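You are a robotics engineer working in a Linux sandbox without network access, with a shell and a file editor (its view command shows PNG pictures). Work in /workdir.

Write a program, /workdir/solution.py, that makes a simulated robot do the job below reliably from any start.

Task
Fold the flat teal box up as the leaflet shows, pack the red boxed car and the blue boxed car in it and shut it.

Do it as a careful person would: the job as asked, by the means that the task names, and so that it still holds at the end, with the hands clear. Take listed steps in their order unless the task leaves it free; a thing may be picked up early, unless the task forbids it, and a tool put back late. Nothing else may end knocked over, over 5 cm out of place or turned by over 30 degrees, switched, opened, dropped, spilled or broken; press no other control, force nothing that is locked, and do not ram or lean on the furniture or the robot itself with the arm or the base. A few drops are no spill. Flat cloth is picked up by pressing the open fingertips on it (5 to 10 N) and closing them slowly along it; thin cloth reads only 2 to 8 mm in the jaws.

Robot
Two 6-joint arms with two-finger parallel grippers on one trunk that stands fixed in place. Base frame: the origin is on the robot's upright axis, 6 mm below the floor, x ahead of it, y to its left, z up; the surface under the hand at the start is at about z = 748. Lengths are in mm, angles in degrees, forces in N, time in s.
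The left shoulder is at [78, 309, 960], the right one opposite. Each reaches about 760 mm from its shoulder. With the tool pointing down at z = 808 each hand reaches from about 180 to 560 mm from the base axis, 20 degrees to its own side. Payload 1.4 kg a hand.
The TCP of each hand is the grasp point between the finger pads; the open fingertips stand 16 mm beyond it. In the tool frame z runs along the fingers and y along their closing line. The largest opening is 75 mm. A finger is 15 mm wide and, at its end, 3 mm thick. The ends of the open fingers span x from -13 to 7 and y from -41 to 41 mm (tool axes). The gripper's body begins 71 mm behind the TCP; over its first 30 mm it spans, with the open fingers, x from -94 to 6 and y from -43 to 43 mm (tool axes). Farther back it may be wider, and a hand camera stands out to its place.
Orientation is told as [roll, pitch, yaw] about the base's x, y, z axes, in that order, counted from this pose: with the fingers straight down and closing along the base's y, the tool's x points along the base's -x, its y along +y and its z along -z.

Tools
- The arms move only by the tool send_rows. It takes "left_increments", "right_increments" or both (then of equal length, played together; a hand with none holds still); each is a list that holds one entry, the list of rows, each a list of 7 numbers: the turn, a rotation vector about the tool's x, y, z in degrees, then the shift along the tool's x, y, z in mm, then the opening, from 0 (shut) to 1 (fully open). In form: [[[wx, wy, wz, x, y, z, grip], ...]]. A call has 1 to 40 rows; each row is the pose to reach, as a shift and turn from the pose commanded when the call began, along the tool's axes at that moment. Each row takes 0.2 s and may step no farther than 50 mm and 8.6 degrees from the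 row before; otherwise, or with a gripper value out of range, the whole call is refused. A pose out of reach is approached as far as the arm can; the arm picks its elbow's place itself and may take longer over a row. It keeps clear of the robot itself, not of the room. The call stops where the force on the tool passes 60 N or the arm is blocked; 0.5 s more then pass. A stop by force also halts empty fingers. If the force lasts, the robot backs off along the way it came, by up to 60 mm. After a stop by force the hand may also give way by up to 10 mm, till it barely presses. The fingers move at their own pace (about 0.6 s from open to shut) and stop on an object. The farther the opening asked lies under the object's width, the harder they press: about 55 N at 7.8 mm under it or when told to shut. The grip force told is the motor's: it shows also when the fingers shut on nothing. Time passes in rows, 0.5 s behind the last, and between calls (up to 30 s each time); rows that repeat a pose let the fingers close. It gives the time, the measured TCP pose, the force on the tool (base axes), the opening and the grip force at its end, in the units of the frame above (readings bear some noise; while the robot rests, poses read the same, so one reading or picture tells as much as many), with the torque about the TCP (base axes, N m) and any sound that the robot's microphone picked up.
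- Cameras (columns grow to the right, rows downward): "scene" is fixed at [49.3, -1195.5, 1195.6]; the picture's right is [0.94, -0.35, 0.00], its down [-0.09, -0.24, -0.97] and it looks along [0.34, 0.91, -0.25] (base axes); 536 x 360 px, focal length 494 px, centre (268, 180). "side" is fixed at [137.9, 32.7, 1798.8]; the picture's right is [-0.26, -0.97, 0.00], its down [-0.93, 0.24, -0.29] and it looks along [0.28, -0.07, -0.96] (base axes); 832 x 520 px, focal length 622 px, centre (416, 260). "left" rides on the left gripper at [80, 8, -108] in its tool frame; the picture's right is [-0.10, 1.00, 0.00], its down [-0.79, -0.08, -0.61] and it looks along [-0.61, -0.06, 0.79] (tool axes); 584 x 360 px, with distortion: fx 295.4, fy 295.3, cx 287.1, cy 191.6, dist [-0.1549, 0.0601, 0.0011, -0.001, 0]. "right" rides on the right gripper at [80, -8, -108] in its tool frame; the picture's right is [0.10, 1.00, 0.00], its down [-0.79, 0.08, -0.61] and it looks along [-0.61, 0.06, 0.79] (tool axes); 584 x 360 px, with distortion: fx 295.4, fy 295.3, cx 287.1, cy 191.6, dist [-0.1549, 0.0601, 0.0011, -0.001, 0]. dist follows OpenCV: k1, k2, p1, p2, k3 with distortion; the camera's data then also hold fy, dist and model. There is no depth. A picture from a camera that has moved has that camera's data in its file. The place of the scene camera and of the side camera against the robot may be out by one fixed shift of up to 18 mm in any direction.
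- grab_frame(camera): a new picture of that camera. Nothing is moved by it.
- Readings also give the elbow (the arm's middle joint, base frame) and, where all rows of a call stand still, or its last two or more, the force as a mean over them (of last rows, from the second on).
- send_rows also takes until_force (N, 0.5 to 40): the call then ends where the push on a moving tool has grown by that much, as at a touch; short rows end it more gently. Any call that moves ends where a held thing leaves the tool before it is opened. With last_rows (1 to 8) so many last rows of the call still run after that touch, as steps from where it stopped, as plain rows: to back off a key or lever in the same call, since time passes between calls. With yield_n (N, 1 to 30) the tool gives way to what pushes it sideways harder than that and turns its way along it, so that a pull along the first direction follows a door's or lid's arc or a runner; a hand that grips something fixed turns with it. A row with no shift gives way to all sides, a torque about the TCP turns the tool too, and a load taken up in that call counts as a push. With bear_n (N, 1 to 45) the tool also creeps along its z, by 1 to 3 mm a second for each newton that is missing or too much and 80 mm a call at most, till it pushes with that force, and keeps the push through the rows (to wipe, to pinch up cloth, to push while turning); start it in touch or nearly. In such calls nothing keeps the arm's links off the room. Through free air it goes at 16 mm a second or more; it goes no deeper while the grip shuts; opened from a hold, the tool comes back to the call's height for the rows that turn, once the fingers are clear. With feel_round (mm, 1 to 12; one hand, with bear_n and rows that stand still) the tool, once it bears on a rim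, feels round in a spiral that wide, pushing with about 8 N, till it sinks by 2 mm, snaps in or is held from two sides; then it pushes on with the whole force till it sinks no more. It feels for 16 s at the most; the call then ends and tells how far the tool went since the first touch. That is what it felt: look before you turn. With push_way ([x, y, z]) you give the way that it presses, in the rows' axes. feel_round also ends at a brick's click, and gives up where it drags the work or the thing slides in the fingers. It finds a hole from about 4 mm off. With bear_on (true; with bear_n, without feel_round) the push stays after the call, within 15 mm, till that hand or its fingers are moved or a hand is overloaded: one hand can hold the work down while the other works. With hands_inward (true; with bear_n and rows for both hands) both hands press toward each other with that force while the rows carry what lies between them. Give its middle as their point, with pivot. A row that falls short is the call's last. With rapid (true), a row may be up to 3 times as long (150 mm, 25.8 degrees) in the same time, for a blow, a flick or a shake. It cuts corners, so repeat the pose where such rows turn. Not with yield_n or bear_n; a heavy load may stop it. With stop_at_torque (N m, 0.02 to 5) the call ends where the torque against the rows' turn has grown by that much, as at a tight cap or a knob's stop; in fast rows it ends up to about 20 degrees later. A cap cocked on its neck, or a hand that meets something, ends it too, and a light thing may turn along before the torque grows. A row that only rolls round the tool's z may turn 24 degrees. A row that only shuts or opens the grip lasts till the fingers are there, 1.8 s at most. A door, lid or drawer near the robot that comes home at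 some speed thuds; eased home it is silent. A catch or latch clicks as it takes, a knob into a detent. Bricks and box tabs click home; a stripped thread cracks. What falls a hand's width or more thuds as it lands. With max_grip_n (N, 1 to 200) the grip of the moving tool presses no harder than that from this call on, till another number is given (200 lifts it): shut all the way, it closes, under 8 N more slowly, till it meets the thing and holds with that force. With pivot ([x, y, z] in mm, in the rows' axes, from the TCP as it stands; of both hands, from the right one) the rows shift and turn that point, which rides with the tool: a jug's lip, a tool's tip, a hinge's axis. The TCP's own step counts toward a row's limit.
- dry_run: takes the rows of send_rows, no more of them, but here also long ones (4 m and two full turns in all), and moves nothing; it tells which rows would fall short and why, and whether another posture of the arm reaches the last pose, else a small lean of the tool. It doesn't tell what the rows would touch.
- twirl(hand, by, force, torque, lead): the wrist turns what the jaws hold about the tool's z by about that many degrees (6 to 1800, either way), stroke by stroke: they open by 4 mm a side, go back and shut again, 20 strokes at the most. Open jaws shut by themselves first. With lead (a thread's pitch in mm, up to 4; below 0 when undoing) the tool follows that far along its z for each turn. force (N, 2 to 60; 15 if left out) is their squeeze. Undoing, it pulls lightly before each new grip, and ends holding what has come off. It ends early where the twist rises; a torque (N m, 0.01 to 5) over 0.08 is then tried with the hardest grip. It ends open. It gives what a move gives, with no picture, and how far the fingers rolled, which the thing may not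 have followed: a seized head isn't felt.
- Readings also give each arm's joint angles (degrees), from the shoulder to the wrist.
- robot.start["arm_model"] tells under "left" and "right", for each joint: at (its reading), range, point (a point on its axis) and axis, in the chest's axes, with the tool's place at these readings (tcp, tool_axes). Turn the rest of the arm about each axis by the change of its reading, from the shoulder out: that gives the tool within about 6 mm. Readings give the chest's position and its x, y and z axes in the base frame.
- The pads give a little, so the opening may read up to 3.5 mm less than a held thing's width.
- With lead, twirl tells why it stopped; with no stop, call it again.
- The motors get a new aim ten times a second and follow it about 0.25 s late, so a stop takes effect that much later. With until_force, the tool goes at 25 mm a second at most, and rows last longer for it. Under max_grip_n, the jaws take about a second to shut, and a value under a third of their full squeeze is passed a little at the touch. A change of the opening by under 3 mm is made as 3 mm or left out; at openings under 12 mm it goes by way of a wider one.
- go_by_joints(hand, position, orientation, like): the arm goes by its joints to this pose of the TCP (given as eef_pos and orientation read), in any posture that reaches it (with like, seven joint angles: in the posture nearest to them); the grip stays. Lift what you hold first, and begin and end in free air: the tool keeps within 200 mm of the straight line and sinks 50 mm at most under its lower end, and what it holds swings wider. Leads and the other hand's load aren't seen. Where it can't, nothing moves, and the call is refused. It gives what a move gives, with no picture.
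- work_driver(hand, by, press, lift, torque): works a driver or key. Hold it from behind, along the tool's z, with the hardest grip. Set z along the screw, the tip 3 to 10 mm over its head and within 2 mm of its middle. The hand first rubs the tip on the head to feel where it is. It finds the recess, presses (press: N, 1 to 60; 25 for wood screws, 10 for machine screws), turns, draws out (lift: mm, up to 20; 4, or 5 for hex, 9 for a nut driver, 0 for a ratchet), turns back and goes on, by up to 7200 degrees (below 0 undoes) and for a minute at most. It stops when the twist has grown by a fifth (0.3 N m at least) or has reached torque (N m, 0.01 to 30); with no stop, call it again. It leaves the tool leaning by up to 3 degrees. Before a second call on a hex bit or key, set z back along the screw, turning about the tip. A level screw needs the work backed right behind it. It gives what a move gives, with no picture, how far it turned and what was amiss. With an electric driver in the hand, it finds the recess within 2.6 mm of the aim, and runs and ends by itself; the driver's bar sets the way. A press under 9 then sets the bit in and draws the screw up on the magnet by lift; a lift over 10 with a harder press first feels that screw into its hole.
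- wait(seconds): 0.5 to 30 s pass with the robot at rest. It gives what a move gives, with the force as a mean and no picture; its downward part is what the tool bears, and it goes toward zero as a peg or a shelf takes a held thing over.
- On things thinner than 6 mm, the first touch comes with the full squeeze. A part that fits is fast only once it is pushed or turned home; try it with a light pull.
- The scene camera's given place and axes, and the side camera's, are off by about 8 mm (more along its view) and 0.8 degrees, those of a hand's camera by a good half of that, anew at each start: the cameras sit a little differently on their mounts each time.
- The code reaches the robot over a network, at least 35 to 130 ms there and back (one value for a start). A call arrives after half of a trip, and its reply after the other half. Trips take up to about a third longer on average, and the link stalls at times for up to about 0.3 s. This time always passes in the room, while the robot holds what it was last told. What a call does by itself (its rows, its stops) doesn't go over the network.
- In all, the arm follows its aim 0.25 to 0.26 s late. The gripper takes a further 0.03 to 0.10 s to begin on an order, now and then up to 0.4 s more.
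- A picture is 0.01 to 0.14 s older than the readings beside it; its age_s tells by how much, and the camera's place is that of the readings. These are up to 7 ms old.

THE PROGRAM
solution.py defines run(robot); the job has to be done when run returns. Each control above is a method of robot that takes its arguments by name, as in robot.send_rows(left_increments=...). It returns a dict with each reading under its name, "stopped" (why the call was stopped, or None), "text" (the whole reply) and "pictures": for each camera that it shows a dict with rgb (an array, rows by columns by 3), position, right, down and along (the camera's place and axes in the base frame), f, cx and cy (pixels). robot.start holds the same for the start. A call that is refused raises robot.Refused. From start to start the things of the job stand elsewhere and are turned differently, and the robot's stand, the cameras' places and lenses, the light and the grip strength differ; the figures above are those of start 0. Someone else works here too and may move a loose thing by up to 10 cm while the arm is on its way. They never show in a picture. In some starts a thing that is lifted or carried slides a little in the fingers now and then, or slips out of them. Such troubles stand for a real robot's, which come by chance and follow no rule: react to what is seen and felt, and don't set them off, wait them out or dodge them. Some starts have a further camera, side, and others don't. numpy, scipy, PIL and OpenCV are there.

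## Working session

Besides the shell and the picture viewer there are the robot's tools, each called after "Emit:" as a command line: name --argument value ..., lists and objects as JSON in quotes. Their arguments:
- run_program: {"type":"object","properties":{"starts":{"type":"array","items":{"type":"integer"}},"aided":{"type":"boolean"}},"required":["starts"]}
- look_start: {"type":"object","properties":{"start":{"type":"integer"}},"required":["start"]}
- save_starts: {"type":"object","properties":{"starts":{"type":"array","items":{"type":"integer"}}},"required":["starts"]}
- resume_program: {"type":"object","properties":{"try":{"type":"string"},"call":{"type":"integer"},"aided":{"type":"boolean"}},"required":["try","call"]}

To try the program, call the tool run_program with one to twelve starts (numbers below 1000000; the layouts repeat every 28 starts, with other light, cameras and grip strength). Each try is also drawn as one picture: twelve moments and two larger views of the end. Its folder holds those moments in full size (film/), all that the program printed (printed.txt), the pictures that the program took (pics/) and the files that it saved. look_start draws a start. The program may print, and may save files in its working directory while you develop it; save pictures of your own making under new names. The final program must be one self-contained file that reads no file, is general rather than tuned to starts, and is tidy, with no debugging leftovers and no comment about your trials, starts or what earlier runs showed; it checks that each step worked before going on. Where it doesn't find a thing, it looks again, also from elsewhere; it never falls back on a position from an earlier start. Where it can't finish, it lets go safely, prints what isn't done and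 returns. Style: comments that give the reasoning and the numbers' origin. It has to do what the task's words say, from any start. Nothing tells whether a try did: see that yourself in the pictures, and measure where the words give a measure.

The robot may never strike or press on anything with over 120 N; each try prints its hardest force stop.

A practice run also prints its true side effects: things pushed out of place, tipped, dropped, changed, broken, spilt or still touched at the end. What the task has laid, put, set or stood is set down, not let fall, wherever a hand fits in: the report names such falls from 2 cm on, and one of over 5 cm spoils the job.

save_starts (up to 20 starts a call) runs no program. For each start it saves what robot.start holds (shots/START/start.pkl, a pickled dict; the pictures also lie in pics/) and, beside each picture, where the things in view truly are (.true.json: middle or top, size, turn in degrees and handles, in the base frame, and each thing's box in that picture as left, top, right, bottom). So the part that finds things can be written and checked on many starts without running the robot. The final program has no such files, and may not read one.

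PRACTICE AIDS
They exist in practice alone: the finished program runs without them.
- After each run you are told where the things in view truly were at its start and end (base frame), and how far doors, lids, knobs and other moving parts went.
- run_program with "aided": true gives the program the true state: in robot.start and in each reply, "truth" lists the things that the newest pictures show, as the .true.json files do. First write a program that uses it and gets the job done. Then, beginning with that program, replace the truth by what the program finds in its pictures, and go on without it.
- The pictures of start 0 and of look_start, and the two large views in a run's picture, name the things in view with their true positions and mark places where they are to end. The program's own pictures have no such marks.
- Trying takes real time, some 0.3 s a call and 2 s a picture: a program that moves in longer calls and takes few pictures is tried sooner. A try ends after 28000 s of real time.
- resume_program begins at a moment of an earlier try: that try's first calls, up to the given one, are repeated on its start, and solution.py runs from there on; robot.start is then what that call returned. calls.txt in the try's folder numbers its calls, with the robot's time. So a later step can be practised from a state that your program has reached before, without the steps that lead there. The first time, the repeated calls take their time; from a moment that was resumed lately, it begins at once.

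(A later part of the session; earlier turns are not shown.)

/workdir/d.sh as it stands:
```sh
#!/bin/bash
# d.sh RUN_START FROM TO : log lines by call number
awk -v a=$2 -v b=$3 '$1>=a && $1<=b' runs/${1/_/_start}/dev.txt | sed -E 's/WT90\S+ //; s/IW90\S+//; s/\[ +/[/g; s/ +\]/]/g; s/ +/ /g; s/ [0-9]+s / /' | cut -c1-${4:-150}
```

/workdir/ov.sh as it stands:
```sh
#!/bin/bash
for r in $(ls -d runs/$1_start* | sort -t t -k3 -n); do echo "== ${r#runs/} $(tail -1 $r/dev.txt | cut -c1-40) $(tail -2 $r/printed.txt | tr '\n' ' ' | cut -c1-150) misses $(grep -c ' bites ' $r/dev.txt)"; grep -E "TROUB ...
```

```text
truly, at the start (base frame, mm): flat teal box middle [357.0, -22.0, 745.0], turned -62.0 degrees; boxed car middle [457.0, 216.0, 760.0], turned -52.0 degrees; flat teal box inside top [359.0, -21.0, 747.0], turned -62.0 degrees; boxed car middle [463.0, -257.0, 759.0], turned -145.0 degrees; knurled top nut middle [278.0, 476.0, 755.0], turned 180.0 degrees; block battery middle [288.0, 401.0, 754.0], turned -90.0 degrees; flat teal box right front ear middle [322.0, -152.0, 745.0], turned to -0.0 degrees (shut 90.0, open 0.0); flat teal box right side middle [404.0, -109.0, 745.0], turned to 0.0 degrees (shut 90.0, open 0.0); square mast middle [427.0, 359.0, 831.0], turned -90.0 degrees; white lamp pod middle [275.0, 566.0, 756.0], turned -90.0 degrees; battery cover middle [287.0, 321.0, 757.0], turned -90.0 degrees; flat teal box front wall middle [277.0, -65.0, 745.0], turned to -0.0 degrees (shut 90.0, open 0.0); flat teal box wall top middle [255.0, -77.0, 745.0], turned to -0.0 degrees (shut 90.0, open 0.0); flat teal box inner wall middle [234.0, -89.0, 745.0], turned to 0.0 degrees (shut 90.0, open 0.0); start tree base middle [424.0, 529.0, 765.0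], turned -90.0 degrees; flat teal box right back ear middle [483.0, -65.0, 745.0], turned to 0.0 degrees (shut 90.0, open 0.0)
truly, at the end (base frame, mm): flat teal box middle [334.0, 33.0, 745.0], turned -154.0 degrees; boxed car middle [360.0, 45.0, 762.0], turned -64.0 degrees; flat teal box inside top [334.0, 31.0, 747.0], turned -154.0 degrees; boxed car middle [308.0, 13.0, 762.0], turned -64.0 degrees; square mast middle [427.0, 359.0, 831.0], turned -90.0 degrees; battery cover middle [287.0, 321.0, 757.0], turned -90.0 degrees; flat teal box wall top middle [305.0, 92.0, 788.0], turned to 88.4 degrees (shut 90.0, open 0.0); flat teal box left front ear middle [349.0, 114.0, 767.0], turned to 89.5 degrees (shut 90.0, open 0.0); block battery middle [288.0, 401.0, 754.0], turned -90.0 degrees; flat teal box front wall middle [303.0, 95.0, 767.0], turned to 89.3 degrees (shut 90.0, open 0.0); flat teal box inner wall middle [306.0, 88.0, 767.0], turned to 90.6 degrees (shut 90.0, open 0.0); flat teal box lid flap middle [308.0, 84.0, 768.0], turned to 85.2 degrees (shut 90.0, open 0.0); crank pulley middle [330.0, -440.0, 752.0], turned -90.0 degrees; flat teal box right front ear middle [260.0, 70.0, 767.0], turned to 89.5 degrees (shut 90.0, open 0.0); flat teal box left side middle [403.0, 66.0, 767.0], turned to 89.4 degrees (shut 90.0, open 0.0); flat teal box left lid wing middle [401.0, 60.0, 770.0], turned to 88.8 degrees (shut 90.0, open 0.0)
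truly, parts that move: flat teal box right front ear turns from 90 (shut) to 0 (open) degrees: -0 at the start, -0 to 147.4 on the way, 89.5 at the end; flat teal box right side turns from 90 (shut) to 0 (open) degrees: 0 at the start, 0 to 133.2 on the way, 89.4 at the end; flat teal box front wall turns from 90 (shut) to 0 (open) degrees: -0 at the start, -0 to 90.7 on the way, 89.3 at the end; flat teal box wall top turns from 90 (shut) to 0 (open) degrees: -0 at the start, -0 to 89.5 on the way, 88.4 at the end; flat teal box inner wall turns from 90 (shut) to 0 (open) degrees: 0 at the start, 0 to 119.7 on the way, 90.6 at the end; flat teal box right back ear turns from 90 (shut) to 0 (open) degrees: 0 at the start, -0.5 to 172 on the way, 89.3 at the end; flat teal box left back ear turns from 90 (shut) to 0 (open) degrees: 0 at the start, -54.9 to 172 on the way, 89.3 at the end; flat teal box left side turns from 90 (shut) to 0 (open) degrees: 0 at the start, 0 to 154.4 on the way, 89.4 at the end

start 419: the program ran to its end; ended at 933 s after 549 calls; force stops 0; side effects: none; picture: runs/122_start419/film.png
truly, at the start (base frame, mm): flat teal box middle [352.0, 36.0, 745.0], turned -109.0 degrees; boxed car middle [465.0, 217.0, 758.0], turned -138.0 degrees; flat teal box inside top [353.0, 35.0, 746.0], turned -109.0 degrees; boxed car middle [365.0, -216.0, 758.0], turned 68.0 degrees; flat teal box right side middle [319.0, -57.0, 745.0], turned to 0.0 degrees (shut 90.0, open 0.0); flat teal box right back ear middle [404.0, -86.0, 745.0], turned to 0.0 degrees (shut 90.0, open 0.0); square mast middle [379.0, 407.0, 825.0], turned -92.0 degrees; flat teal box right front ear middle [232.0, -26.0, 745.0], turned to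 -0.0 degrees (shut 90.0, open 0.0); block battery middle [241.0, 453.0, 754.0], turned -92.0 degrees; knurled top nut middle [234.0, 529.0, 754.0], turned 178.0 degrees; battery cover middle [238.0, 373.0, 756.0], turned -92.0 degrees; flat teal box back wall middle [437.0, 6.0, 745.0], turned to -0.0 degrees (shut 90.0, open 0.0); flat teal box front wall middle [266.0, 66.0, 745.0], turned to -0.0 degrees (shut 90.0, open 0.0); flat teal box right lid wing middle [492.0, -106.0, 745.0], turned to 0.0 degrees (shut 90.0, open 0.0); white lamp pod middle [234.0, 619.0, 755.0], turned -92.0 degrees; flat teal box wall top middle [243.0, 74.0, 745.0], turned to -0.0 degrees (shut 90.0, open 0.0)
truly, at the end (base frame, mm): flat teal box middle [332.0, 29.0, 745.0], turned -154.0 degrees; boxed car middle [361.0, 40.0, 761.0], turned 116.0 degrees; flat teal box inside top [333.0, 27.0, 746.0], turned -154.0 degrees; boxed car middle [308.0, 12.0, 761.0], turned 116.0 degrees; square mast middle [379.0, 407.0, 825.0], turned -92.0 degrees; battery cover middle [238.0, 373.0, 756.0], turned -92.0 degrees; flat teal box wall top middle [303.0, 88.0, 788.0], turned to 88.6 degrees (shut 90.0, open 0.0); intake manifold middle [365.0, -393.0, 756.0], turned -92.0 degrees; flat teal box left front ear middle [348.0, 110.0, 767.0], turned to 89.5 degrees (shut 90.0, open 0.0); crank pulley middle [255.0, -388.0, 752.0], turned -92.0 degrees; flat teal box front wall middle [302.0, 91.0, 767.0], turned to 89.3 degrees (shut 90.0, open 0.0); flat teal box inner wall middle [305.0, 85.0, 767.0], turned to 90.4 degrees (shut 90.0, open 0.0); flat teal box lid flap middle [307.0, 81.0, 767.0], turned to 85.0 degrees (shut 90.0, open 0.0); flat teal box right front ear middle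 [258.0, 67.0, 767.0], turned to 89.5 degrees (shut 90.0, open 0.0); block battery middle [241.0, 453.0, 754.0], turned -92.0 degrees; finned valve cover middle [357.0, -473.0, 753.0], turned -92.0 degrees
truly, parts that move: flat teal box right side turns from 90 (shut) to 0 (open) degrees: 0 at the start, 0 to 134.4 on the way, 89.4 at the end; flat teal box right back ear turns from 90 (shut) to 0 (open) degrees: 0 at the start, -1.2 to 172 on the way, 89.4 at the end; flat teal box right front ear turns from 90 (shut) to 0 (open) degrees: -0 at the start, -0.6 to 145.9 on the way, 89.5 at the end; flat teal box back wall turns from 90 (shut) to 0 (open) degrees: -0 at the start, -1 to 90.6 on the way, 87.2 at the end; flat teal box front wall turns from 90 (shut) to 0 (open) degrees: -0 at the start, -0 to 90.7 on the way, 89.3 at the end; flat teal box right lid wing turns from 90 (shut) to 0 (open) degrees: 0 at the start, 0 to 172 on the way, 91.4 at the end; flat teal box wall top turns from 90 (shut) to 0 (open) degrees: -0 at the start, -0 to 89.9 on the way, 88.6 at the end; flat teal box left front ear turns from 90 (shut) to 0 (open) degrees: -0 at the start, -56.9 to 150.2 on the way, 89.5 at the end

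start 420: the program ran to its end; ended at 962 s after 554 calls; force stops 0; side effects: none; picture: runs/122_start420/film.png
truly, at the start (base frame, mm): flat teal box middle [366.0, -64.0, 747.0], turned -62.0 degrees; boxed car middle [387.0, 179.0, 760.0], turned -87.0 degrees; flat teal box inside top [367.0, -63.0, 749.0], turned -62.0 degrees; boxed car middle [489.0, -230.0, 760.0], turned -131.0 degrees; square mast middle [350.0, 336.0, 830.0], turned -86.0 degrees; flat teal box right front ear middle [330.0, -194.0, 747.0], turned to -0.0 degrees (shut 90.0, open 0.0); flat teal box right side middle [412.0, -151.0, 747.0], turned to 0.0 degrees (shut 90.0, open 0.0); flat teal box front wall middle [286.0, -107.0, 747.0], turned to -0.0 degrees (shut 90.0, open 0.0); flat teal box wall top middle [264.0, -119.0, 747.0], turned to -0.0 degrees (shut 90.0, open 0.0); flat teal box inner wall middle [242.0, -130.0, 747.0], turned to 0.0 degrees (shut 90.0, open 0.0); start tree base middle [333.0, 505.0, 766.0], turned -86.0 degrees; block battery middle [207.0, 366.0, 756.0], turned -86.0 degrees; flat teal box right back ear middle [491.0, -108.0, 747.0], turned to 0.0 degrees (shut 90.0, open 0.0); flat teal box back wall middle [446.0, -22.0, 747.0], turned to -0.0 degrees (shut 90.0, open 0.0); battery cover middle [213.0, 286.0, 759.0], turned -86.0 degrees; flat teal box left front ear middle [238.0, -21.0, 747.0], turned to -0.0 degrees (shut 90.0, open 0.0)
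truly, at the end (base frame, mm): flat teal box middle [336.0, 28.0, 747.0], turned -155.0 degrees; boxed car middle [363.0, 40.0, 763.0], turned -64.0 degrees; flat teal box inside top [337.0, 27.0, 749.0], turned -155.0 degrees; boxed car middle [312.0, 12.0, 763.0], turned -64.0 degrees; square mast middle [350.0, 336.0, 830.0], turned -86.0 degrees; battery cover middle [213.0, 286.0, 759.0], turned -86.0 degrees; flat teal box wall top middle [308.0, 88.0, 791.0], turned to 88.4 degrees (shut 90.0, open 0.0); flat teal box left front ear middle [353.0, 109.0, 769.0], turned to 89.5 degrees (shut 90.0, open 0.0); block battery middle [207.0, 366.0, 756.0], turned -86.0 degrees; flat teal box front wall middle [306.0, 91.0, 769.0], turned to 89.3 degrees (shut 90.0, open 0.0); flat teal box inner wall middle [309.0, 85.0, 769.0], turned to 90.7 degrees (shut 90.0, open 0.0); flat teal box lid flap middle [311.0, 81.0, 769.0], turned to 84.9 degrees (shut 90.0, open 0.0); flat teal box right front ear middle [263.0, 67.0, 769.0], turned to 89.5 degrees (shut 90.0, open 0.0); crank pulley middle [318.0, -469.0, 755.0], turned -86.0 degrees; flat teal box right back ear middle [317.0, -54.0, 769.0], turned to 89.4 degrees (shut 90.0, open 0.0); flat teal box left side middle [405.0, 61.0, 769.0], turned to 89.5 degrees (shut 90.0, open 0.0)
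truly, parts that move: flat teal box right front ear turns from 90 (shut) to 0 (open) degrees: -0 at the start, -0 to 146.6 on the way, 89.5 at the end; flat teal box right side turns from 90 (shut) to 0 (open) degrees: 0 at the start, 0 to 131.4 on the way, 89.5 at the end; flat teal box front wall turns from 90 (shut) to 0 (open) degrees: -0 at the start, -0 to 90.7 on the way, 89.3 at the end; flat teal box wall top turns from 90 (shut) to 0 (open) degrees: -0 at the start, -0 to 89.8 on the way, 88.4 at the end; flat teal box inner wall turns from 90 (shut) to 0 (open) degrees: 0 at the start, 0 to 120.4 on the way, 90.7 at the end; flat teal box right back ear turns from 90 (shut) to 0 (open) degrees: 0 at the start, -0.5 to 172 on the way, 89.4 at the end; flat teal box back wall turns from 90 (shut) to 0 (open) degrees: -0 at the start, -1.5 to 90.6 on the way, 87.2 at the end; flat teal box left front ear turns from 90 (shut) to 0 (open) degrees: -0 at the start, -56.6 to 151.7 on the way, 89.5 at the end

start 421: the program ran to its end; ended at 896 s after 508 calls; force stops 0; side effects: none; picture: runs/122_start421/film.png
truly, at the start (base frame, mm): flat teal box middle [365.0, 24.0, 739.0], turned -106.0 degrees; boxed car middle [324.0, 232.0, 750.0], turned -9.0 degrees; flat teal box inside top [367.0, 23.0, 740.0], turned -106.0 degrees; boxed car middle [481.0, -252.0, 751.0], turned -96.0 degrees; flat teal box left front ear middle [303.0, 143.0, 739.0], turned to -0.0 degrees (shut 90.0, open 0.0); carburetor middle [314.0, -427.0, 750.0], turned -91.0 degrees; flat teal box front wall middle [278.0, 49.0, 739.0], turned to -0.0 degrees (shut 90.0, open 0.0); flat teal box left side middle [392.0, 118.0, 739.0], turned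 to 0.0 degrees (shut 90.0, open 0.0); flat teal box wall top middle [254.0, 55.0, 739.0], turned to -0.0 degrees (shut 90.0, open 0.0); flat teal box inner wall middle [230.0, 62.0, 739.0], turned to 0.0 degrees (shut 90.0, open 0.0); finned valve cover middle [424.0, -428.0, 747.0], turned -91.0 degrees; crank pulley middle [320.0, -347.0, 746.0], turned -91.0 degrees; flat teal box left back ear middle [479.0, 93.0, 739.0], turned to 0.0 degrees (shut 90.0, open 0.0); flat teal box right front ear middle [249.0, -45.0, 739.0], turned to -0.0 degrees (shut 90.0, open 0.0); flat teal box back wall middle [452.0, -1.0, 739.0], turned to -0.0 degrees (shut 90.0, open 0.0); intake manifold middle [430.0, -349.0, 749.0], turned -91.0 degrees
truly, at the end (base frame, mm): flat teal box middle [335.0, 31.0, 739.0], turned -154.0 degrees; boxed car middle [363.0, 42.0, 753.0], turned -64.0 degrees; flat teal box inside top [336.0, 30.0, 740.0], turned -154.0 degrees; boxed car middle [311.0, 16.0, 753.0], turned -64.0 degrees; crank pulley middle [320.0, -347.0, 746.0], turned -91.0 degrees; flat teal box wall top middle [306.0, 91.0, 782.0], turned to 88.3 degrees (shut 90.0, open 0.0); flat teal box left front ear middle [351.0, 112.0, 760.0], turned to 89.5 degrees (shut 90.0, open 0.0); intake manifold middle [430.0, -349.0, 749.0], turned -91.0 degrees; battery cover middle [283.0, 414.0, 750.0], turned -91.0 degrees; flat teal box front wall middle [305.0, 94.0, 760.0], turned to 89.3 degrees (shut 90.0, open 0.0); flat teal box inner wall middle [308.0, 87.0, 761.0], turned to 90.7 degrees (shut 90.0, open 0.0); carburetor middle [314.0, -427.0, 750.0], turned -91.0 degrees; square mast middle [424.0, 452.0, 823.0], turned -91.0 degrees; flat teal box lid flap middle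 [310.0, 83.0, 759.0], turned to 84.2 degrees (shut 90.0, open 0.0); flat teal box right front ear middle [262.0, 69.0, 760.0], turned to 89.5 degrees (shut 90.0, open 0.0); finned valve cover middle [424.0, -428.0, 747.0], turned -91.0 degrees
truly, parts that move: flat teal box left front ear turns from 90 (shut) to 0 (open) degrees: -0 at the start, -53.7 to 144.7 on the way, 89.5 at the end; flat teal box front wall turns from 90 (shut) to 0 (open) degrees: -0 at the start, -0 to 90.7 on the way, 89.3 at the end; flat teal box left side turns from 90 (shut) to 0 (open) degrees: 0 at the start, 0 to 154 on the way, 89.6 at the end; flat teal box wall top turns from 90 (shut) to 0 (open) degrees: -0 at the start, -0 to 89.6 on the way, 88.3 at the end; flat teal box inner wall turns from 90 (shut) to 0 (open) degrees: 0 at the start, 0 to 118.9 on the way, 90.7 at the end; flat teal box left back ear turns from 90 (shut) to 0 (open) degrees: 0 at the start, -53.7 to 172 on the way, 89.6 at the end; flat teal box right front ear turns from 90 (shut) to 0 (open) degrees: -0 at the start, -0.7 to 147.7 on the way, 89.5 at the end; flat teal box back wall turns from 90 (shut) to 0 (open) degrees: -0 at the start, -1.1 to 90.6 on the way, 87.2 at the end

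start 422: the program ran to its end; ended at 933 s after 525 calls; force stops 0; side effects: none; picture: runs/122_start422/film.png
truly, at the start (base frame, mm): flat teal box middle [280.0, 84.0, 733.0], turned -74.0 degrees; boxed car middle [374.0, 375.0, 747.0], turned -167.0 degrees; flat teal box inside top [282.0, 84.0, 735.0], turned -74.0 degrees; boxed car middle [282.0, -123.0, 747.0], turned -169.0 degrees; flat teal box right side middle [307.0, -11.0, 733.0], turned to 0.0 degrees (shut 90.0, open 0.0); flat teal box right front ear middle [218.0, -36.0, 733.0], turned to -0.0 degrees (shut 90.0, open 0.0); flat teal box front wall middle [193.0, 59.0, 733.0], turned to -0.0 degrees (shut 90.0, open 0.0); flat teal box right back ear middle [394.0, 14.0, 733.0], turned to 0.0 degrees (shut 90.0, open 0.0); flat teal box wall top middle [169.0, 52.0, 733.0], turned to -0.0 degrees (shut 90.0, open 0.0); flat teal box inner wall middle [145.0, 45.0, 733.0], turned to 0.0 degrees (shut 90.0, open 0.0); flat teal box back wall middle [368.0, 109.0, 733.0], turned to -0.0 degrees (shut 90.0, open 0.0); flat teal box left back ear middle [340.0, 203.0, 733.0], turned to 0.0 degrees (shut 90.0, open 0.0); flat teal box left side middle [253.0, 178.0, 733.0], turned to 0.0 degrees (shut 90.0, open 0.0); flat teal box left lid wing middle [428.0, 218.0, 733.0], turned to 0.0 degrees (shut 90.0, open 0.0); flat teal box right lid wing middle [476.0, 48.0, 733.0], turned to 0.0 degrees (shut 90.0, open 0.0); crank pulley middle [286.0, -285.0, 740.0], turned -86.0 degrees
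truly, at the end (base frame, mm): flat teal box middle [337.0, 30.0, 733.0], turned -155.0 degrees; boxed car middle [365.0, 38.0, 750.0], turned 115.0 degrees; flat teal box inside top [338.0, 28.0, 735.0], turned -155.0 degrees; boxed car middle [312.0, 15.0, 750.0], turned -64.0 degrees; crank pulley middle [286.0, -285.0, 740.0], turned -86.0 degrees; intake manifold middle [395.0, -277.0, 744.0], turned -86.0 degrees; finned valve cover middle [396.0, -357.0, 741.0], turned -86.0 degrees; flat teal box wall top middle [309.0, 90.0, 776.0], turned to 90.6 degrees (shut 90.0, open 0.0); flat teal box left front ear middle [354.0, 111.0, 755.0], turned to 89.5 degrees (shut 90.0, open 0.0); flat teal box front wall middle [308.0, 93.0, 755.0], turned to 89.3 degrees (shut 90.0, open 0.0); flat teal box inner wall middle [311.0, 86.0, 755.0], turned to 88.4 degrees (shut 90.0, open 0.0); flat teal box lid flap middle [313.0, 82.0, 753.0], turned to 84.0 degrees (shut 90.0, open 0.0); flat teal box right front ear middle [264.0, 68.0, 755.0], turned to 89.5 degrees (shut 90.0, open 0.0); flat teal box right back ear middle [318.0, -52.0, 755.0], turned to 89.3 degrees (shut 90.0, open 0.0); square mast middle [313.0, 519.0, 813.0], turned -86.0 degrees; flat teal box left side middle [407.0, 63.0, 755.0], turned to 89.7 degrees (shut 90.0, open 0.0)
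truly, parts that move: flat teal box right side turns from 90 (shut) to 0 (open) degrees: 0 at the start, 0 to 135 on the way, 89.7 at the end; flat teal box right front ear turns from 90 (shut) to 0 (open) degrees: -0 at the start, -1.5 to 149.2 on the way, 89.5 at the end; flat teal box front wall turns from 90 (shut) to 0 (open) degrees: -0 at the start, -0 to 90.7 on the way, 89.3 at the end; flat teal box right back ear turns from 90 (shut) to 0 (open) degrees: 0 at the start, -1.6 to 172 on the way, 89.3 at the end; flat teal box wall top turns from 90 (shut) to 0 (open) degrees: -0 at the start, -0 to 92 on the way, 90.6 at the end; flat teal box inner wall turns from 90 (shut) to 0 (open) degrees: 0 at the start, 0 to 121.1 on the way, 88.4 at the end; flat teal box back wall turns from 90 (shut) to 0 (open) degrees: -0 at the start, -1.2 to 90.6 on the way, 87.3 at the end; flat teal box left back ear turns from 90 (shut) to 0 (open) degrees: 0 at the start, -74.9 to 172 on the way, 89.4 at the end

start 423: the program ran to its end; ended at 877 s after 500 calls; force stops 0; side effects: none; picture: runs/122_start423/film.png
truly, at the start (base frame, mm): flat teal box middle [362.0, 53.0, 741.0], turned -73.0 degrees; boxed car middle [386.0, 266.0, 755.0], turned -136.0 degrees; flat teal box inside top [364.0, 53.0, 743.0], turned -73.0 degrees; boxed car middle [335.0, -150.0, 755.0], turned 76.0 degrees; flat teal box right front ear middle [302.0, -68.0, 741.0], turned to -0.0 degrees (shut 90.0, open 0.0); flat teal box right side middle [391.0, -41.0, 741.0], turned to 0.0 degrees (shut 90.0, open 0.0); flat teal box front wall middle [275.0, 26.0, 741.0], turned to -0.0 degrees (shut 90.0, open 0.0); flat teal box wall top middle [252.0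, 19.0, 741.0], turned to -0.0 degrees (shut 90.0, open 0.0); flat teal box inner wall middle [228.0, 12.0, 741.0], turned to 0.0 degrees (shut 90.0, open 0.0); flat teal box right back ear middle [477.0, -15.0, 741.0], turned to 0.0 degrees (shut 90.0, open 0.0); flat teal box left side middle [334.0, 146.0, 741.0], turned to 0.0 degrees (shut 90.0, open 0.0); flat teal box left front ear middle [245.0, 119.0, 741.0], turned to -0.0 degrees (shut 90.0, open 0.0); flat teal box back wall middle [449.0, 79.0, 741.0], turned to -0.0 degrees (shut 90.0, open 0.0); flat teal box left back ear middle [420.0, 172.0, 741.0], turned to 0.0 degrees (shut 90.0, open 0.0); flat teal box right lid wing middle [559.0, 21.0, 741.0], turned to 0.0 degrees (shut 90.0, open 0.0); battery cover middle [287.0, 392.0, 752.0], turned -92.0 degrees
truly, at the end (base frame, mm): flat teal box middle [337.0, 31.0, 741.0], turned -156.0 degrees; boxed car middle [363.0, 39.0, 758.0], turned 115.0 degrees; flat teal box inside top [337.0, 30.0, 743.0], turned -156.0 degrees; boxed car middle [314.0, 13.0, 758.0], turned 114.0 degrees; battery cover middle [287.0, 392.0, 752.0], turned -92.0 degrees; square mast middle [428.0, 426.0, 820.0], turned -92.0 degrees; flat teal box wall top middle [309.0, 91.0, 784.0], turned to 88.3 degrees (shut 90.0, open 0.0); flat teal box left front ear middle [354.0, 112.0, 763.0], turned to 89.5 degrees (shut 90.0, open 0.0); intake manifold middle [414.0, -374.0, 751.0], turned -92.0 degrees; flat teal box front wall middle [308.0, 94.0, 763.0], turned to 89.3 degrees (shut 90.0, open 0.0); flat teal box inner wall middle [311.0, 88.0, 763.0], turned to 90.7 degrees (shut 90.0, open 0.0); flat teal box lid flap middle [313.0, 84.0, 762.0], turned to 84.7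 degrees (shut 90.0, open 0.0); flat teal box right front ear middle [264.0, 71.0, 763.0], turned to 89.5 degrees (shut 90.0, open 0.0); flat teal box right back ear middle [316.0, -50.0, 763.0], turned to 89.6 degrees (shut 90.0, open 0.0); block battery middle [290.0, 472.0, 750.0], turned -92.0 degrees; finned valve cover middle [406.0, -454.0, 749.0], turned -92.0 degrees
truly, parts that move: flat teal box right front ear turns from 90 (shut) to 0 (open) degrees: -0 at the start, -0.1 to 146.8 on the way, 89.5 at the end; flat teal box right side turns from 90 (shut) to 0 (open) degrees: 0 at the start, 0 to 134 on the way, 89.5 at the end; flat teal box front wall turns from 90 (shut) to 0 (open) degrees: -0 at the start, -0 to 90.7 on the way, 89.3 at the end; flat teal box wall top turns from 90 (shut) to 0 (open) degrees: -0 at the start, -0 to 89.8 on the way, 88.3 at the end; flat teal box inner wall turns from 90 (shut) to 0 (open) degrees: 0 at the start, 0 to 121.4 on the way, 90.7 at the end; flat teal box right back ear turns from 90 (shut) to 0 (open) degrees: 0 at the start, -0.6 to 172 on the way, 89.6 at the end; flat teal box left side turns from 90 (shut) to 0 (open) degrees: 0 at the start, 0 to 150.4 on the way, 89.5 at the end; flat teal box left front ear turns from 90 (shut) to 0 (open) degrees: -0 at the start, -41.4 to 147.1 on the way, 89.5 at the end
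```

```bash
cd /workdir && ./ov.sh 122 200 8 | head -80; awk '/SAVED 8/{p=1} p' runs/122_start414/dev.txt | cut -c1-200 | head -80
```

```text
== 122_start412 591 996s DONE  misses 1
66 nothing is between the fingers lay_out:1924 put_aside:1388 pick_car:1339 feel_shut:320 <401 -14 742 -8 0> 
392 679s NOTE ['stopped in row 8 (right hand): the force on the tool passed its limit at 60 N (the readings are from after the stop) one']
392 stopped in row 8 (right hand): the force on the tool passed its limit at 60 N (the readings are from after the stop) fold_wings:1975 <genexpr>:1975 crease:1507 straddle:1572 <334 61 743 -67 1> LW1
== 122_start413 621 1042s DONE  misses 0
66 nothing is between the fingers lay_out:1924 put_aside:1388 pick_car:1339 feel_shut:320 <359 41 740 33 0> 
120 stopped in row 3 (right hand): the held thing left the tool lay_out:1924 put_aside:1394 set_car_down:1354  
== 122_start414 669 1160s let go   FAILED 8  misses 0
513 nothing is between the fingers pack_cars:2000 pack:1421 pick_car:1339 feel_shut:320  
541 the blue car is not where it was pack_cars:2000 pack:1421 pick_car:1330  
569 the blue car is not where it was pack_cars:2000 pack:1421 pick_car:1330  
614 the blue car is not in sight pack_cars:2000 pack:1412 seek_car:1135  
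659 the blue car is not in sight pack_cars:2000 pack:1412 seek_car:1135  
== 122_start415 614 1074s DONE  misses 2
95 stopped in row 7 (left hand): the held thing left the tool lay_out:1931 raise_side_wall:1525 crease:1507 straddle:1565 <374 76 739 28 0> RS24
196 the left wall is out of reach fold_sides:1944 raise_side_wall:1520  
412 stopped in row 7 (right hand): the held thing left the tool fold_wings:1975 <genexpr>:1975 crease:1507 straddle:1565 <325 71 740 -68 1> FL31
== 122_start416 598 1048s DONE  misses 1
125 the right wall is out of reach lay_out:1931 raise_side_wall:1520  
146 stopped in row 7 (right hand): the held thing left the tool lay_out:1931 raise_side_wall:1525 crease:1507 straddle:1565 <352 -52 743 -18 0> RS26
551 the lid has sprung open shut:1902 check_shut:1911 <322 62 743 -66 0> FL55 LBE89 LID48
== 122_start417 501 881s DONE  misses 0
== 122_start418 473 881s DONE  misses 1
== 122_start419 549 933s DONE  misses 0
289 467s NOTE ["left hand out of reach, approached as far as the arm can: row 1 (row 1: the arm can't take that pose from this posture; short by 0.0 mm and 3.0 degrees)"]
== 122_start420 554 962s DONE  misses 0
320 stopped in row 9 (right hand): the held thing left the tool fold_wings:1975 <genexpr>:1975 crease:1507 straddle:1565 <318 58 749 -67 1> LW36
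== 122_start421 508 896s DONE  misses 0
158 the left wall is out of reach fold_sides:1944 raise_side_wall:1520  
== 122_start422 525 933s DONE  misses 0
55 stopped in row 4 (right hand): the held thing left the tool lay_out:1924 put_aside:1394 set_car_down:1354  
== 122_start423 500 877s DONE  misses 0
407 762s SAVED 8
409 766s car red [489.  211.5 751.8] 2 score 0.95 err [-2.5 -0.8  0.1]
420 778s nip 40.38 40.0 0.1
422 780s nip 39.38 39.0 0.2
424 782s nip 38.38 37.9 0.0
426 784s nip 37.38 37.0 0.1
428 786s nip 36.38 36.0 0.1
430 788s nip 35.38 34.9 0.0
432 790s nip 34.38 34.4 1.8
442 801s nip 33.68 33.9 3.2
452 811s nip 33.35 33.8 4.7
452 811s gripped red [182.   0.  -0.] [-100.1  209.1    9.4] 33.8 g5 <335 36 751 -66 0> 
455 816s slip red [-3.  -1.4  7.5] 79.0 79.0 0.63 true [-6.8  2.3 16.9] tilt 1
457 819s look l 0.91/100 [ 1.2  1.1  0.7 -0.6] BW?36/38~3.0
457 819s slip red [-3.1 -1.4  7.5] 79.0 79.0 0.63 true [-4.4  1.2 18.7] tilt 1
459 823s set red [ 0.  -1.5  4.4] [-4.6 30.9 15.1] 33.8 g4  
464 829s car red [364.8  45.1 759.3] 115 score 0.89 err [0.3 3.8 0.6]
468 837s car blue [ 249.5 -240.5  751.8] 90 score 0.86 err [-0.8  4.1 -0.4]
479 850s nip 40.38 40.0 0.0
481 852s nip 39.38 39.0 0.0
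483 854s nip 38.38 37.9 0.1
485 856s nip 37.38 37.0 0.1
487 858s nip 36.38 36.0 0.2
489 860s nip 35.38 34.9 0.1
491 862s nip 34.38 34.0 0.0
493 864s nip 33.38 33.0 0.0
495 866s nip 32.38 31.9 0.0
497 868s nip 31.38 31.0 0.0
499 870s nip 30.38 30.0 0.1
501 872s nip 29.38 28.9 0.1
503 874s nip 28.38 28.1 0.1
505 876s nip 27.38 27.0 0.0
507 878s nip 26.38 25.9 0.1
509 880s nip 25.38 25.1 0.1
511 882s nip 24.38 24.0 0.1
513 884s nip 23.38 22.9 0.1
513 884s TROUBLE nothing is between the fingers pack_cars:2000 pack:1421 pick_car:1339 feel_shut:320  
523 896s let go  
525 899s look l 0.99/199 [ 0.4  1.5  0.4 -0.8] BW?39/38~1.6 FL?68/68~2.1 LBE?90/91~1.3 LW?92/93~1.9 RBE?89/91~1.6 RW?92/91~0.9
530 906s car blue [ 440.5 -410.5  751.8] 102 score 0.27 err [ 265.2 -121.2   11.1]
532 909s car blue [ 155.  -253.5  751.8] 158 score 0.29 err [-20.3  35.8  66.1]
534 912s car blue [ 171.5 -288.   751.8] 90 score 0.84 err [-3.8  1.3 -1.4]
541 934s car blue [ 221.5 -288.   751.8] 88 score 0.43 err [16.2  0.6 -3.9]
541 934s TROUBLE the blue car is not where it was pack_cars:2000 pack:1421 pick_car:1330  
551 946s let go  
553 949s look l 0.97/202 [ 0.4  1.5  0.6 -0.7] BW?38/38~1.6 FL?68/68~2.2 LBE?90/91~1.3 LW?91/93~1.9 RBE?90/91~1.6 RW?92/91~0.9
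558 956s car blue [ 440.  -412.   751.8] 102 score 0.26 err [ 234.7 -123.4   11.1]
560 959s car blue [ 195.  -251.5  751.8] 95 score 0.31 err [-10.3  37.1   3.6]
562 962s car blue [ 201.5 -286.5  751.8] 92 score 0.65 err [-3.8  2.1  1.1]
569 982s car blue [ 232.  -286.5  751.8] 90 score 0.38 err 
569 982s TROUBLE the blue car is not where it was pack_cars:2000 pack:1421 pick_car:1330  
579 995s let go  
581 997s look l 0.99/205 [ 0.7  1.4  0.4 -0.7] BW?39/38~1.5 FL?70/68~1.8 LBE?90/91~1.3 LW?93/93~1.8 RBE?90/91~1.6 RW?92/91~0.9
586 1004s car blue [ 408.  -381.5  751.8] 88 score 0.27 err 
588 1008s car blue [ 408.  -381.5  751.8] 88 score 0.27 err 
590 1011s car blue [ 253.5 -286.5  751.8] 92 score 0.40 err 
592 1017s car blue [ 228.5 -286.5  751.8] 90 score 0.38 err 
594 1023s car blue [ 228.5 -286.5  751.8] 90 score 0.38 err 
596 1030s car blue [ 228.5 -286.5  751.8] 90 score 0.38 err 
598 1038s car blue [ 228.5 -286.5  751.8] 90 score 0.38 err 
601 1047s car blue [400.  190.  751.8] 0 score 0.00 err 
603 1050s car blue [400.  190.  751.8] 0 score 0.00 err 
605 1053s car blue [248.5 437.  751.8] 115 score 0.32 err 
607 1057s car blue [248.5 437.  751.8] 115 score 0.32 err 
609 1060s car blue [248.5 437.  751.8] 115 score 0.32 err 
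611 1063s car blue [248.5 437.  751.8] 115 score 0.32 err 
613 1065s car blue [248.5 437.  751.8] 115 score 0.32 err 
614 1069s TROUBLE the blue car is not in sight pack_cars:2000 pack:1412 seek_car:1135  
624 1078s let go  
626 1080s look l 0.95/214 [ 0.2  1.2  0.2 -0.8] BW?40/38~1.5 FL?70/68~1.3 LBE?90/91~1.3 LW?94/93~1.7 RBE?89/91~1.6 RW?92/91~0.9
631 1088s car blue [ 440.5 -412.   751.8] 102 score 0.27 err 
633 1091s car blue [ 440.5 -412.   751.8] 102 score 0.27 err 
635 1094s car blue [ 253.5 -286.5  751.8] 92 score 0.41 err 
637 1100s car blue [ 228.5 -286.5  751.8] 90 score 0.38 err 
639 1106s car blue [ 228.5 -286.5  751.8] 90 score 0.38 err 
641 1114s car blue [ 228.5 -286.5  751.8] 90 score 0.38 err 
643 1121s car blue [ 228.5 -286.5  751.8] 90 score 0.38 err 
646 1130s car blue [400.  190.  751.8] 0 score 0.00 err 
648 1133s car blue [400.  190.  751.8] 0 score 0.00 err 
650 1136s car blue [248.5 437.  751.8] 115 score 0.32 err 
```

View /workdir/runs/122_start414/film.png

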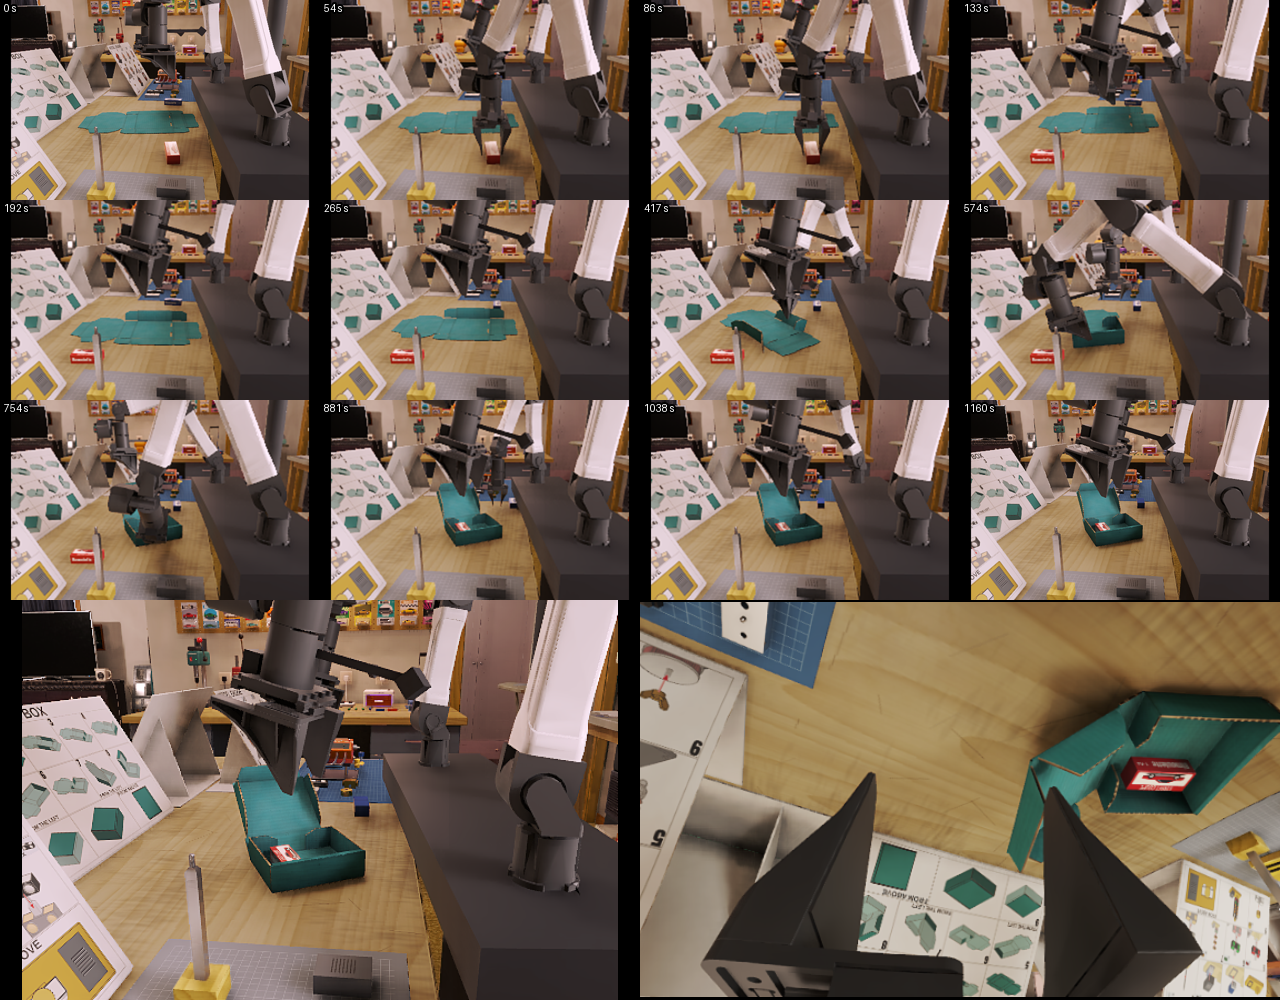

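```bash
cd /workdir && ./d.sh 122_414 523 600 220 | cut -c1-220; ls runs/122_start414/pics | awk -F_ '$1>=528 && $1<=600' | tr '\n' ' '
```

```text
523 let go 
525 look l 0.99/199 [0.4 1.5 0.4 -0.8] BW?39/38~1.6 FL?68/68~2.1 LBE?90/91~1.3 LW?92/93~1.9 RBE?89/91~1.6 RW?92/91~0.9
530 car blue [440.5 -410.5 751.8] 102 score 0.27 err [265.2 -121.2 11.1]
532 car blue [155. -253.5 751.8] 158 score 0.29 err [-20.3 35.8 66.1]
534 car blue [171.5 -288. 751.8] 90 score 0.84 err [-3.8 1.3 -1.4]
541 car blue [221.5 -288. 751.8] 88 score 0.43 err [16.2 0.6 -3.9]
541 TROUBLE the blue car is not where it was pack_cars:2000 pack:1421 pick_car:1330 
551 let go 
553 look l 0.97/202 [0.4 1.5 0.6 -0.7] BW?38/38~1.6 FL?68/68~2.2 LBE?90/91~1.3 LW?91/93~1.9 RBE?90/91~1.6 RW?92/91~0.9
558 car blue [440. -412. 751.8] 102 score 0.26 err [234.7 -123.4 11.1]
560 car blue [195. -251.5 751.8] 95 score 0.31 err [-10.3 37.1 3.6]
562 car blue [201.5 -286.5 751.8] 92 score 0.65 err [-3.8 2.1 1.1]
569 car blue [232. -286.5 751.8] 90 score 0.38 err 
569 TROUBLE the blue car is not where it was pack_cars:2000 pack:1421 pick_car:1330 
579 let go 
581 look l 0.99/205 [0.7 1.4 0.4 -0.7] BW?39/38~1.5 FL?70/68~1.8 LBE?90/91~1.3 LW?93/93~1.8 RBE?90/91~1.6 RW?92/91~0.9
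586 car blue [408. -381.5 751.8] 88 score 0.27 err 
588 car blue [408. -381.5 751.8] 88 score 0.27 err 
590 car blue [253.5 -286.5 751.8] 92 score 0.40 err 
592 car blue [228.5 -286.5 751.8] 90 score 0.38 err 
594 car blue [228.5 -286.5 751.8] 90 score 0.38 err 
596 car blue [228.5 -286.5 751.8] 90 score 0.38 err 
598 car blue [228.5 -286.5 751.8] 90 score 0.38 err 
577_left.json 577_left.png 582_right.json 582_right.png 584_right.json 584_right.png 586_right.json 586_right.png 594_right.json 594_right.png 
```

```bash
cd /workdir && cat src/f_*.py; sed -n '/^def seek_car/,/^def [a-z_]*(/p' src/g_*.py
```

```text
# ---------------------------------------------------------- seeing the cars

Car = namedtuple('Car', 'place yaw length score')
CAR_LENGTH, CAR_HEIGHT = 86, 28             # middle of the sizes; the width is 0.42 of the length
CAR_SCORE = 0.45                            # a carton scores 0.5 to 1, other things of its colour less
# Points along the four sides of a carton, in lengths, with their outward normals.
CAR_RIM = np.array([(a, s * 0.21, 0, s) for s in (-1, 1) for a in np.linspace(-0.43, 0.43, 6)]
                   + [(s * 0.5, a, s, 0) for s in (-1, 1) for a in np.linspace(-0.16, 0.16, 6)])
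# How white the print on a carton's top is: a car on a white panel, and a band with its name.
CAR_PRINT = vec(*map(int, '366533322223334553'
                          '398544444444445883'
                          '398222000002333883'
                          '399986312478888983'
                          '388888888888888883'
                          '211244444444441112'
                          '222244444444441122'))
CAR_TOP = np.array([(x / 18, y * 0.06) for y in range(-3, 4) for x in np.arange(-8.5, 9)])


def car_images(view, colour):
    """A tint that is high on the carton, also under glare, and low on the wood
    and its shadows; and the whiteness."""
    r, g, b = rgb = np.moveaxis(cv2.GaussianBlur(view.rgb, (0, 0), 0.7), 2, 0)
    if colour == 'red':
        tint = (r - g - 1.2 * np.maximum(g - b, 0)) / (r + g + 150)
    else:
        tint = (b - np.maximum(g, r - 40)) / (b + g + 40)
    return tint, cv2.GaussianBlur(rgb.min(0), (0, 0), 1)


def outline_marks(view, tint, places, axes, length, margin):
    """How clearly the tint ends at each side of a carton, and how much of that side is in view."""
    rim, out = places[:, None] + length * CAR_RIM[:, :2] @ axes.T, CAR_RIM[:, 2:] @ axes.T
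    # The outline runs along the foot of the sides in view and the top of the others.
    outline = rim + Z * CAR_HEIGHT * (np.sum((view.eye - rim) * out, axis=2, keepdims=True) < 0)
    pixels = view.pixels(np.array([outline + k * margin * out for k in (-1.2, -0.7, -0.2, 1.3)]))
    *inside, outside = sample(tint, pixels)             # one of the inner probes meets the top's thin border
    free = view.lookup(view.free, pixels[0])
    return np.array([np.tanh((np.max(inside, axis=0) - outside) / 0.1) * free, free]).reshape(2, -1, 4, 6).mean(3)


def print_marks(view, tint, white, places, axes, length):
    """How like the print a carton's top is, either way round, and how much of it is in view."""
    pixels = view.pixels(places[:, None] + Z * CAR_HEIGHT + length * CAR_TOP @ axes.T)
    free = view.lookup(view.free, pixels)
    weights = free / (free.sum(1, keepdims=True) + 1e-6)

    def covariance(a, b):
        return np.sum(weights * a * b, -1) - np.sum(weights * a, -1) * np.sum(weights * b, -1)

    prints, white = np.array([[CAR_PRINT], [CAR_PRINT[::-1]]]), sample(white, pixels).astype(float)
    likeness = covariance(prints, white) / np.sqrt((covariance(prints, prints) + .1) * (covariance(white, white) + 20))
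    coloured = np.clip(-covariance(prints, view.lookup(tint, pixels)) / 0.03, 0, 1)
    seen = np.tile(free.mean(1) ** 2, (2, 1))
    return np.array([(likeness * coloured * seen).T, seen.T])


def car_scores(images, places, yaw, length, margin):
    """How well a carton shows at each of the places, from 0 to 1.  The print
    counts most, since the outline is lost against a mat of the same colour."""
    axes = turn(Z * yaw)[:, :2]
    total, seen = sum(np.dstack([outline_marks(view, tint, places, axes, length, margin),
                                 print_marks(view, tint, white, places, axes, length)])
                      for view, (tint, white) in images.items()
                      if view.lookup(view.free, view.pixels(places + Z * CAR_HEIGHT / 2)).any())
    marks = total / np.maximum(seen, 1)
    return np.sort(marks[:, :4], axis=1) @ vec(.12, .12, .08, .08) + 0.6 * marks[:, 4:].max(1)


def grid(centre, half, step):
    steps = np.arange(-half, half + 0.1, step)
    return centre + np.array([(x, y, 0) for x in steps for y in steps])


def find_car(views, colour, near, reach):
    """The likeliest carton of that colour within `reach` of `near`, at its height."""
    images, places = {view: car_images(view, colour) for view in views}, grid(near, reach, 5)
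    places = places[np.any([view.lookup(cv2.dilate(tint, np.ones((35, 35))) * view.free > 0.07,
                                        view.pixels(places + Z * CAR_HEIGHT / 2))
                            for view, (tint, _) in images.items()], axis=0)]
    best = Car(near, 0, CAR_LENGTH, 0)
    if len(places) == 0:
        return best
    yaws = np.arange(0, 180, 10)
    scores = np.array([car_scores(images, places, yaw, CAR_LENGTH, 3.5) for yaw in yaws])
    for _ in range(2):
        k, at = np.unravel_index(scores.argmax(), scores.shape)
        fine = grid(places[at], 6, 1.5)
        for yaw, length in product(yaws[k] + np.arange(-7.5, 8, 2.5), CAR_LENGTH + vec(-7, -3.5, 0, 3.5, 7)):
            found = car_scores(images, fine, yaw, length, 1.5)
            if found.max() > best.score:
                best = Car(fine[found.argmax()], yaw, length, found.max())
        scores[:, np.linalg.norm(places - places[at], axis=1) < 12] = -1
    return best


def table_edge(views, blank, y):
    """x of the table's near edge at this y: the line in front of the blank
    across which the pictures darken from the wood to the floor."""
    x, slope, along = np.meshgrid(np.arange(150, 271, 2), np.linspace(-0.2, 0.2, 41), np.arange(-90, 480, 15))
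    points, scores = np.stack([x + slope * along, y + along, 0 * x + blank.origin[2]], axis=-1), 0
    for view in views:
        near, far, light = view.pixels(points - U * 4), view.pixels(points + U * 4), np.log(view.rgb[..., 0] + 15)
        scores += np.sum(np.clip(view.lookup(light, far) - view.lookup(light, near), -0.25, 0.25)
                         * view.lookup(view.free, near), axis=-1)
    corners = blank.to_base(np.vstack([panel.corners for panel in PANELS.values()]))
    overhang = np.max(x[..., :1] + slope[..., :1] * (corners[:, 1] - y) - corners[:, 0], axis=-1)
    return x[..., 0].flat[np.argmax(scores * (overhang < 20))]
```

```bash
cd /workdir && cat src/h_*.py | sed -n '/^def grasp/,$p'
```

```text
(no output)
```

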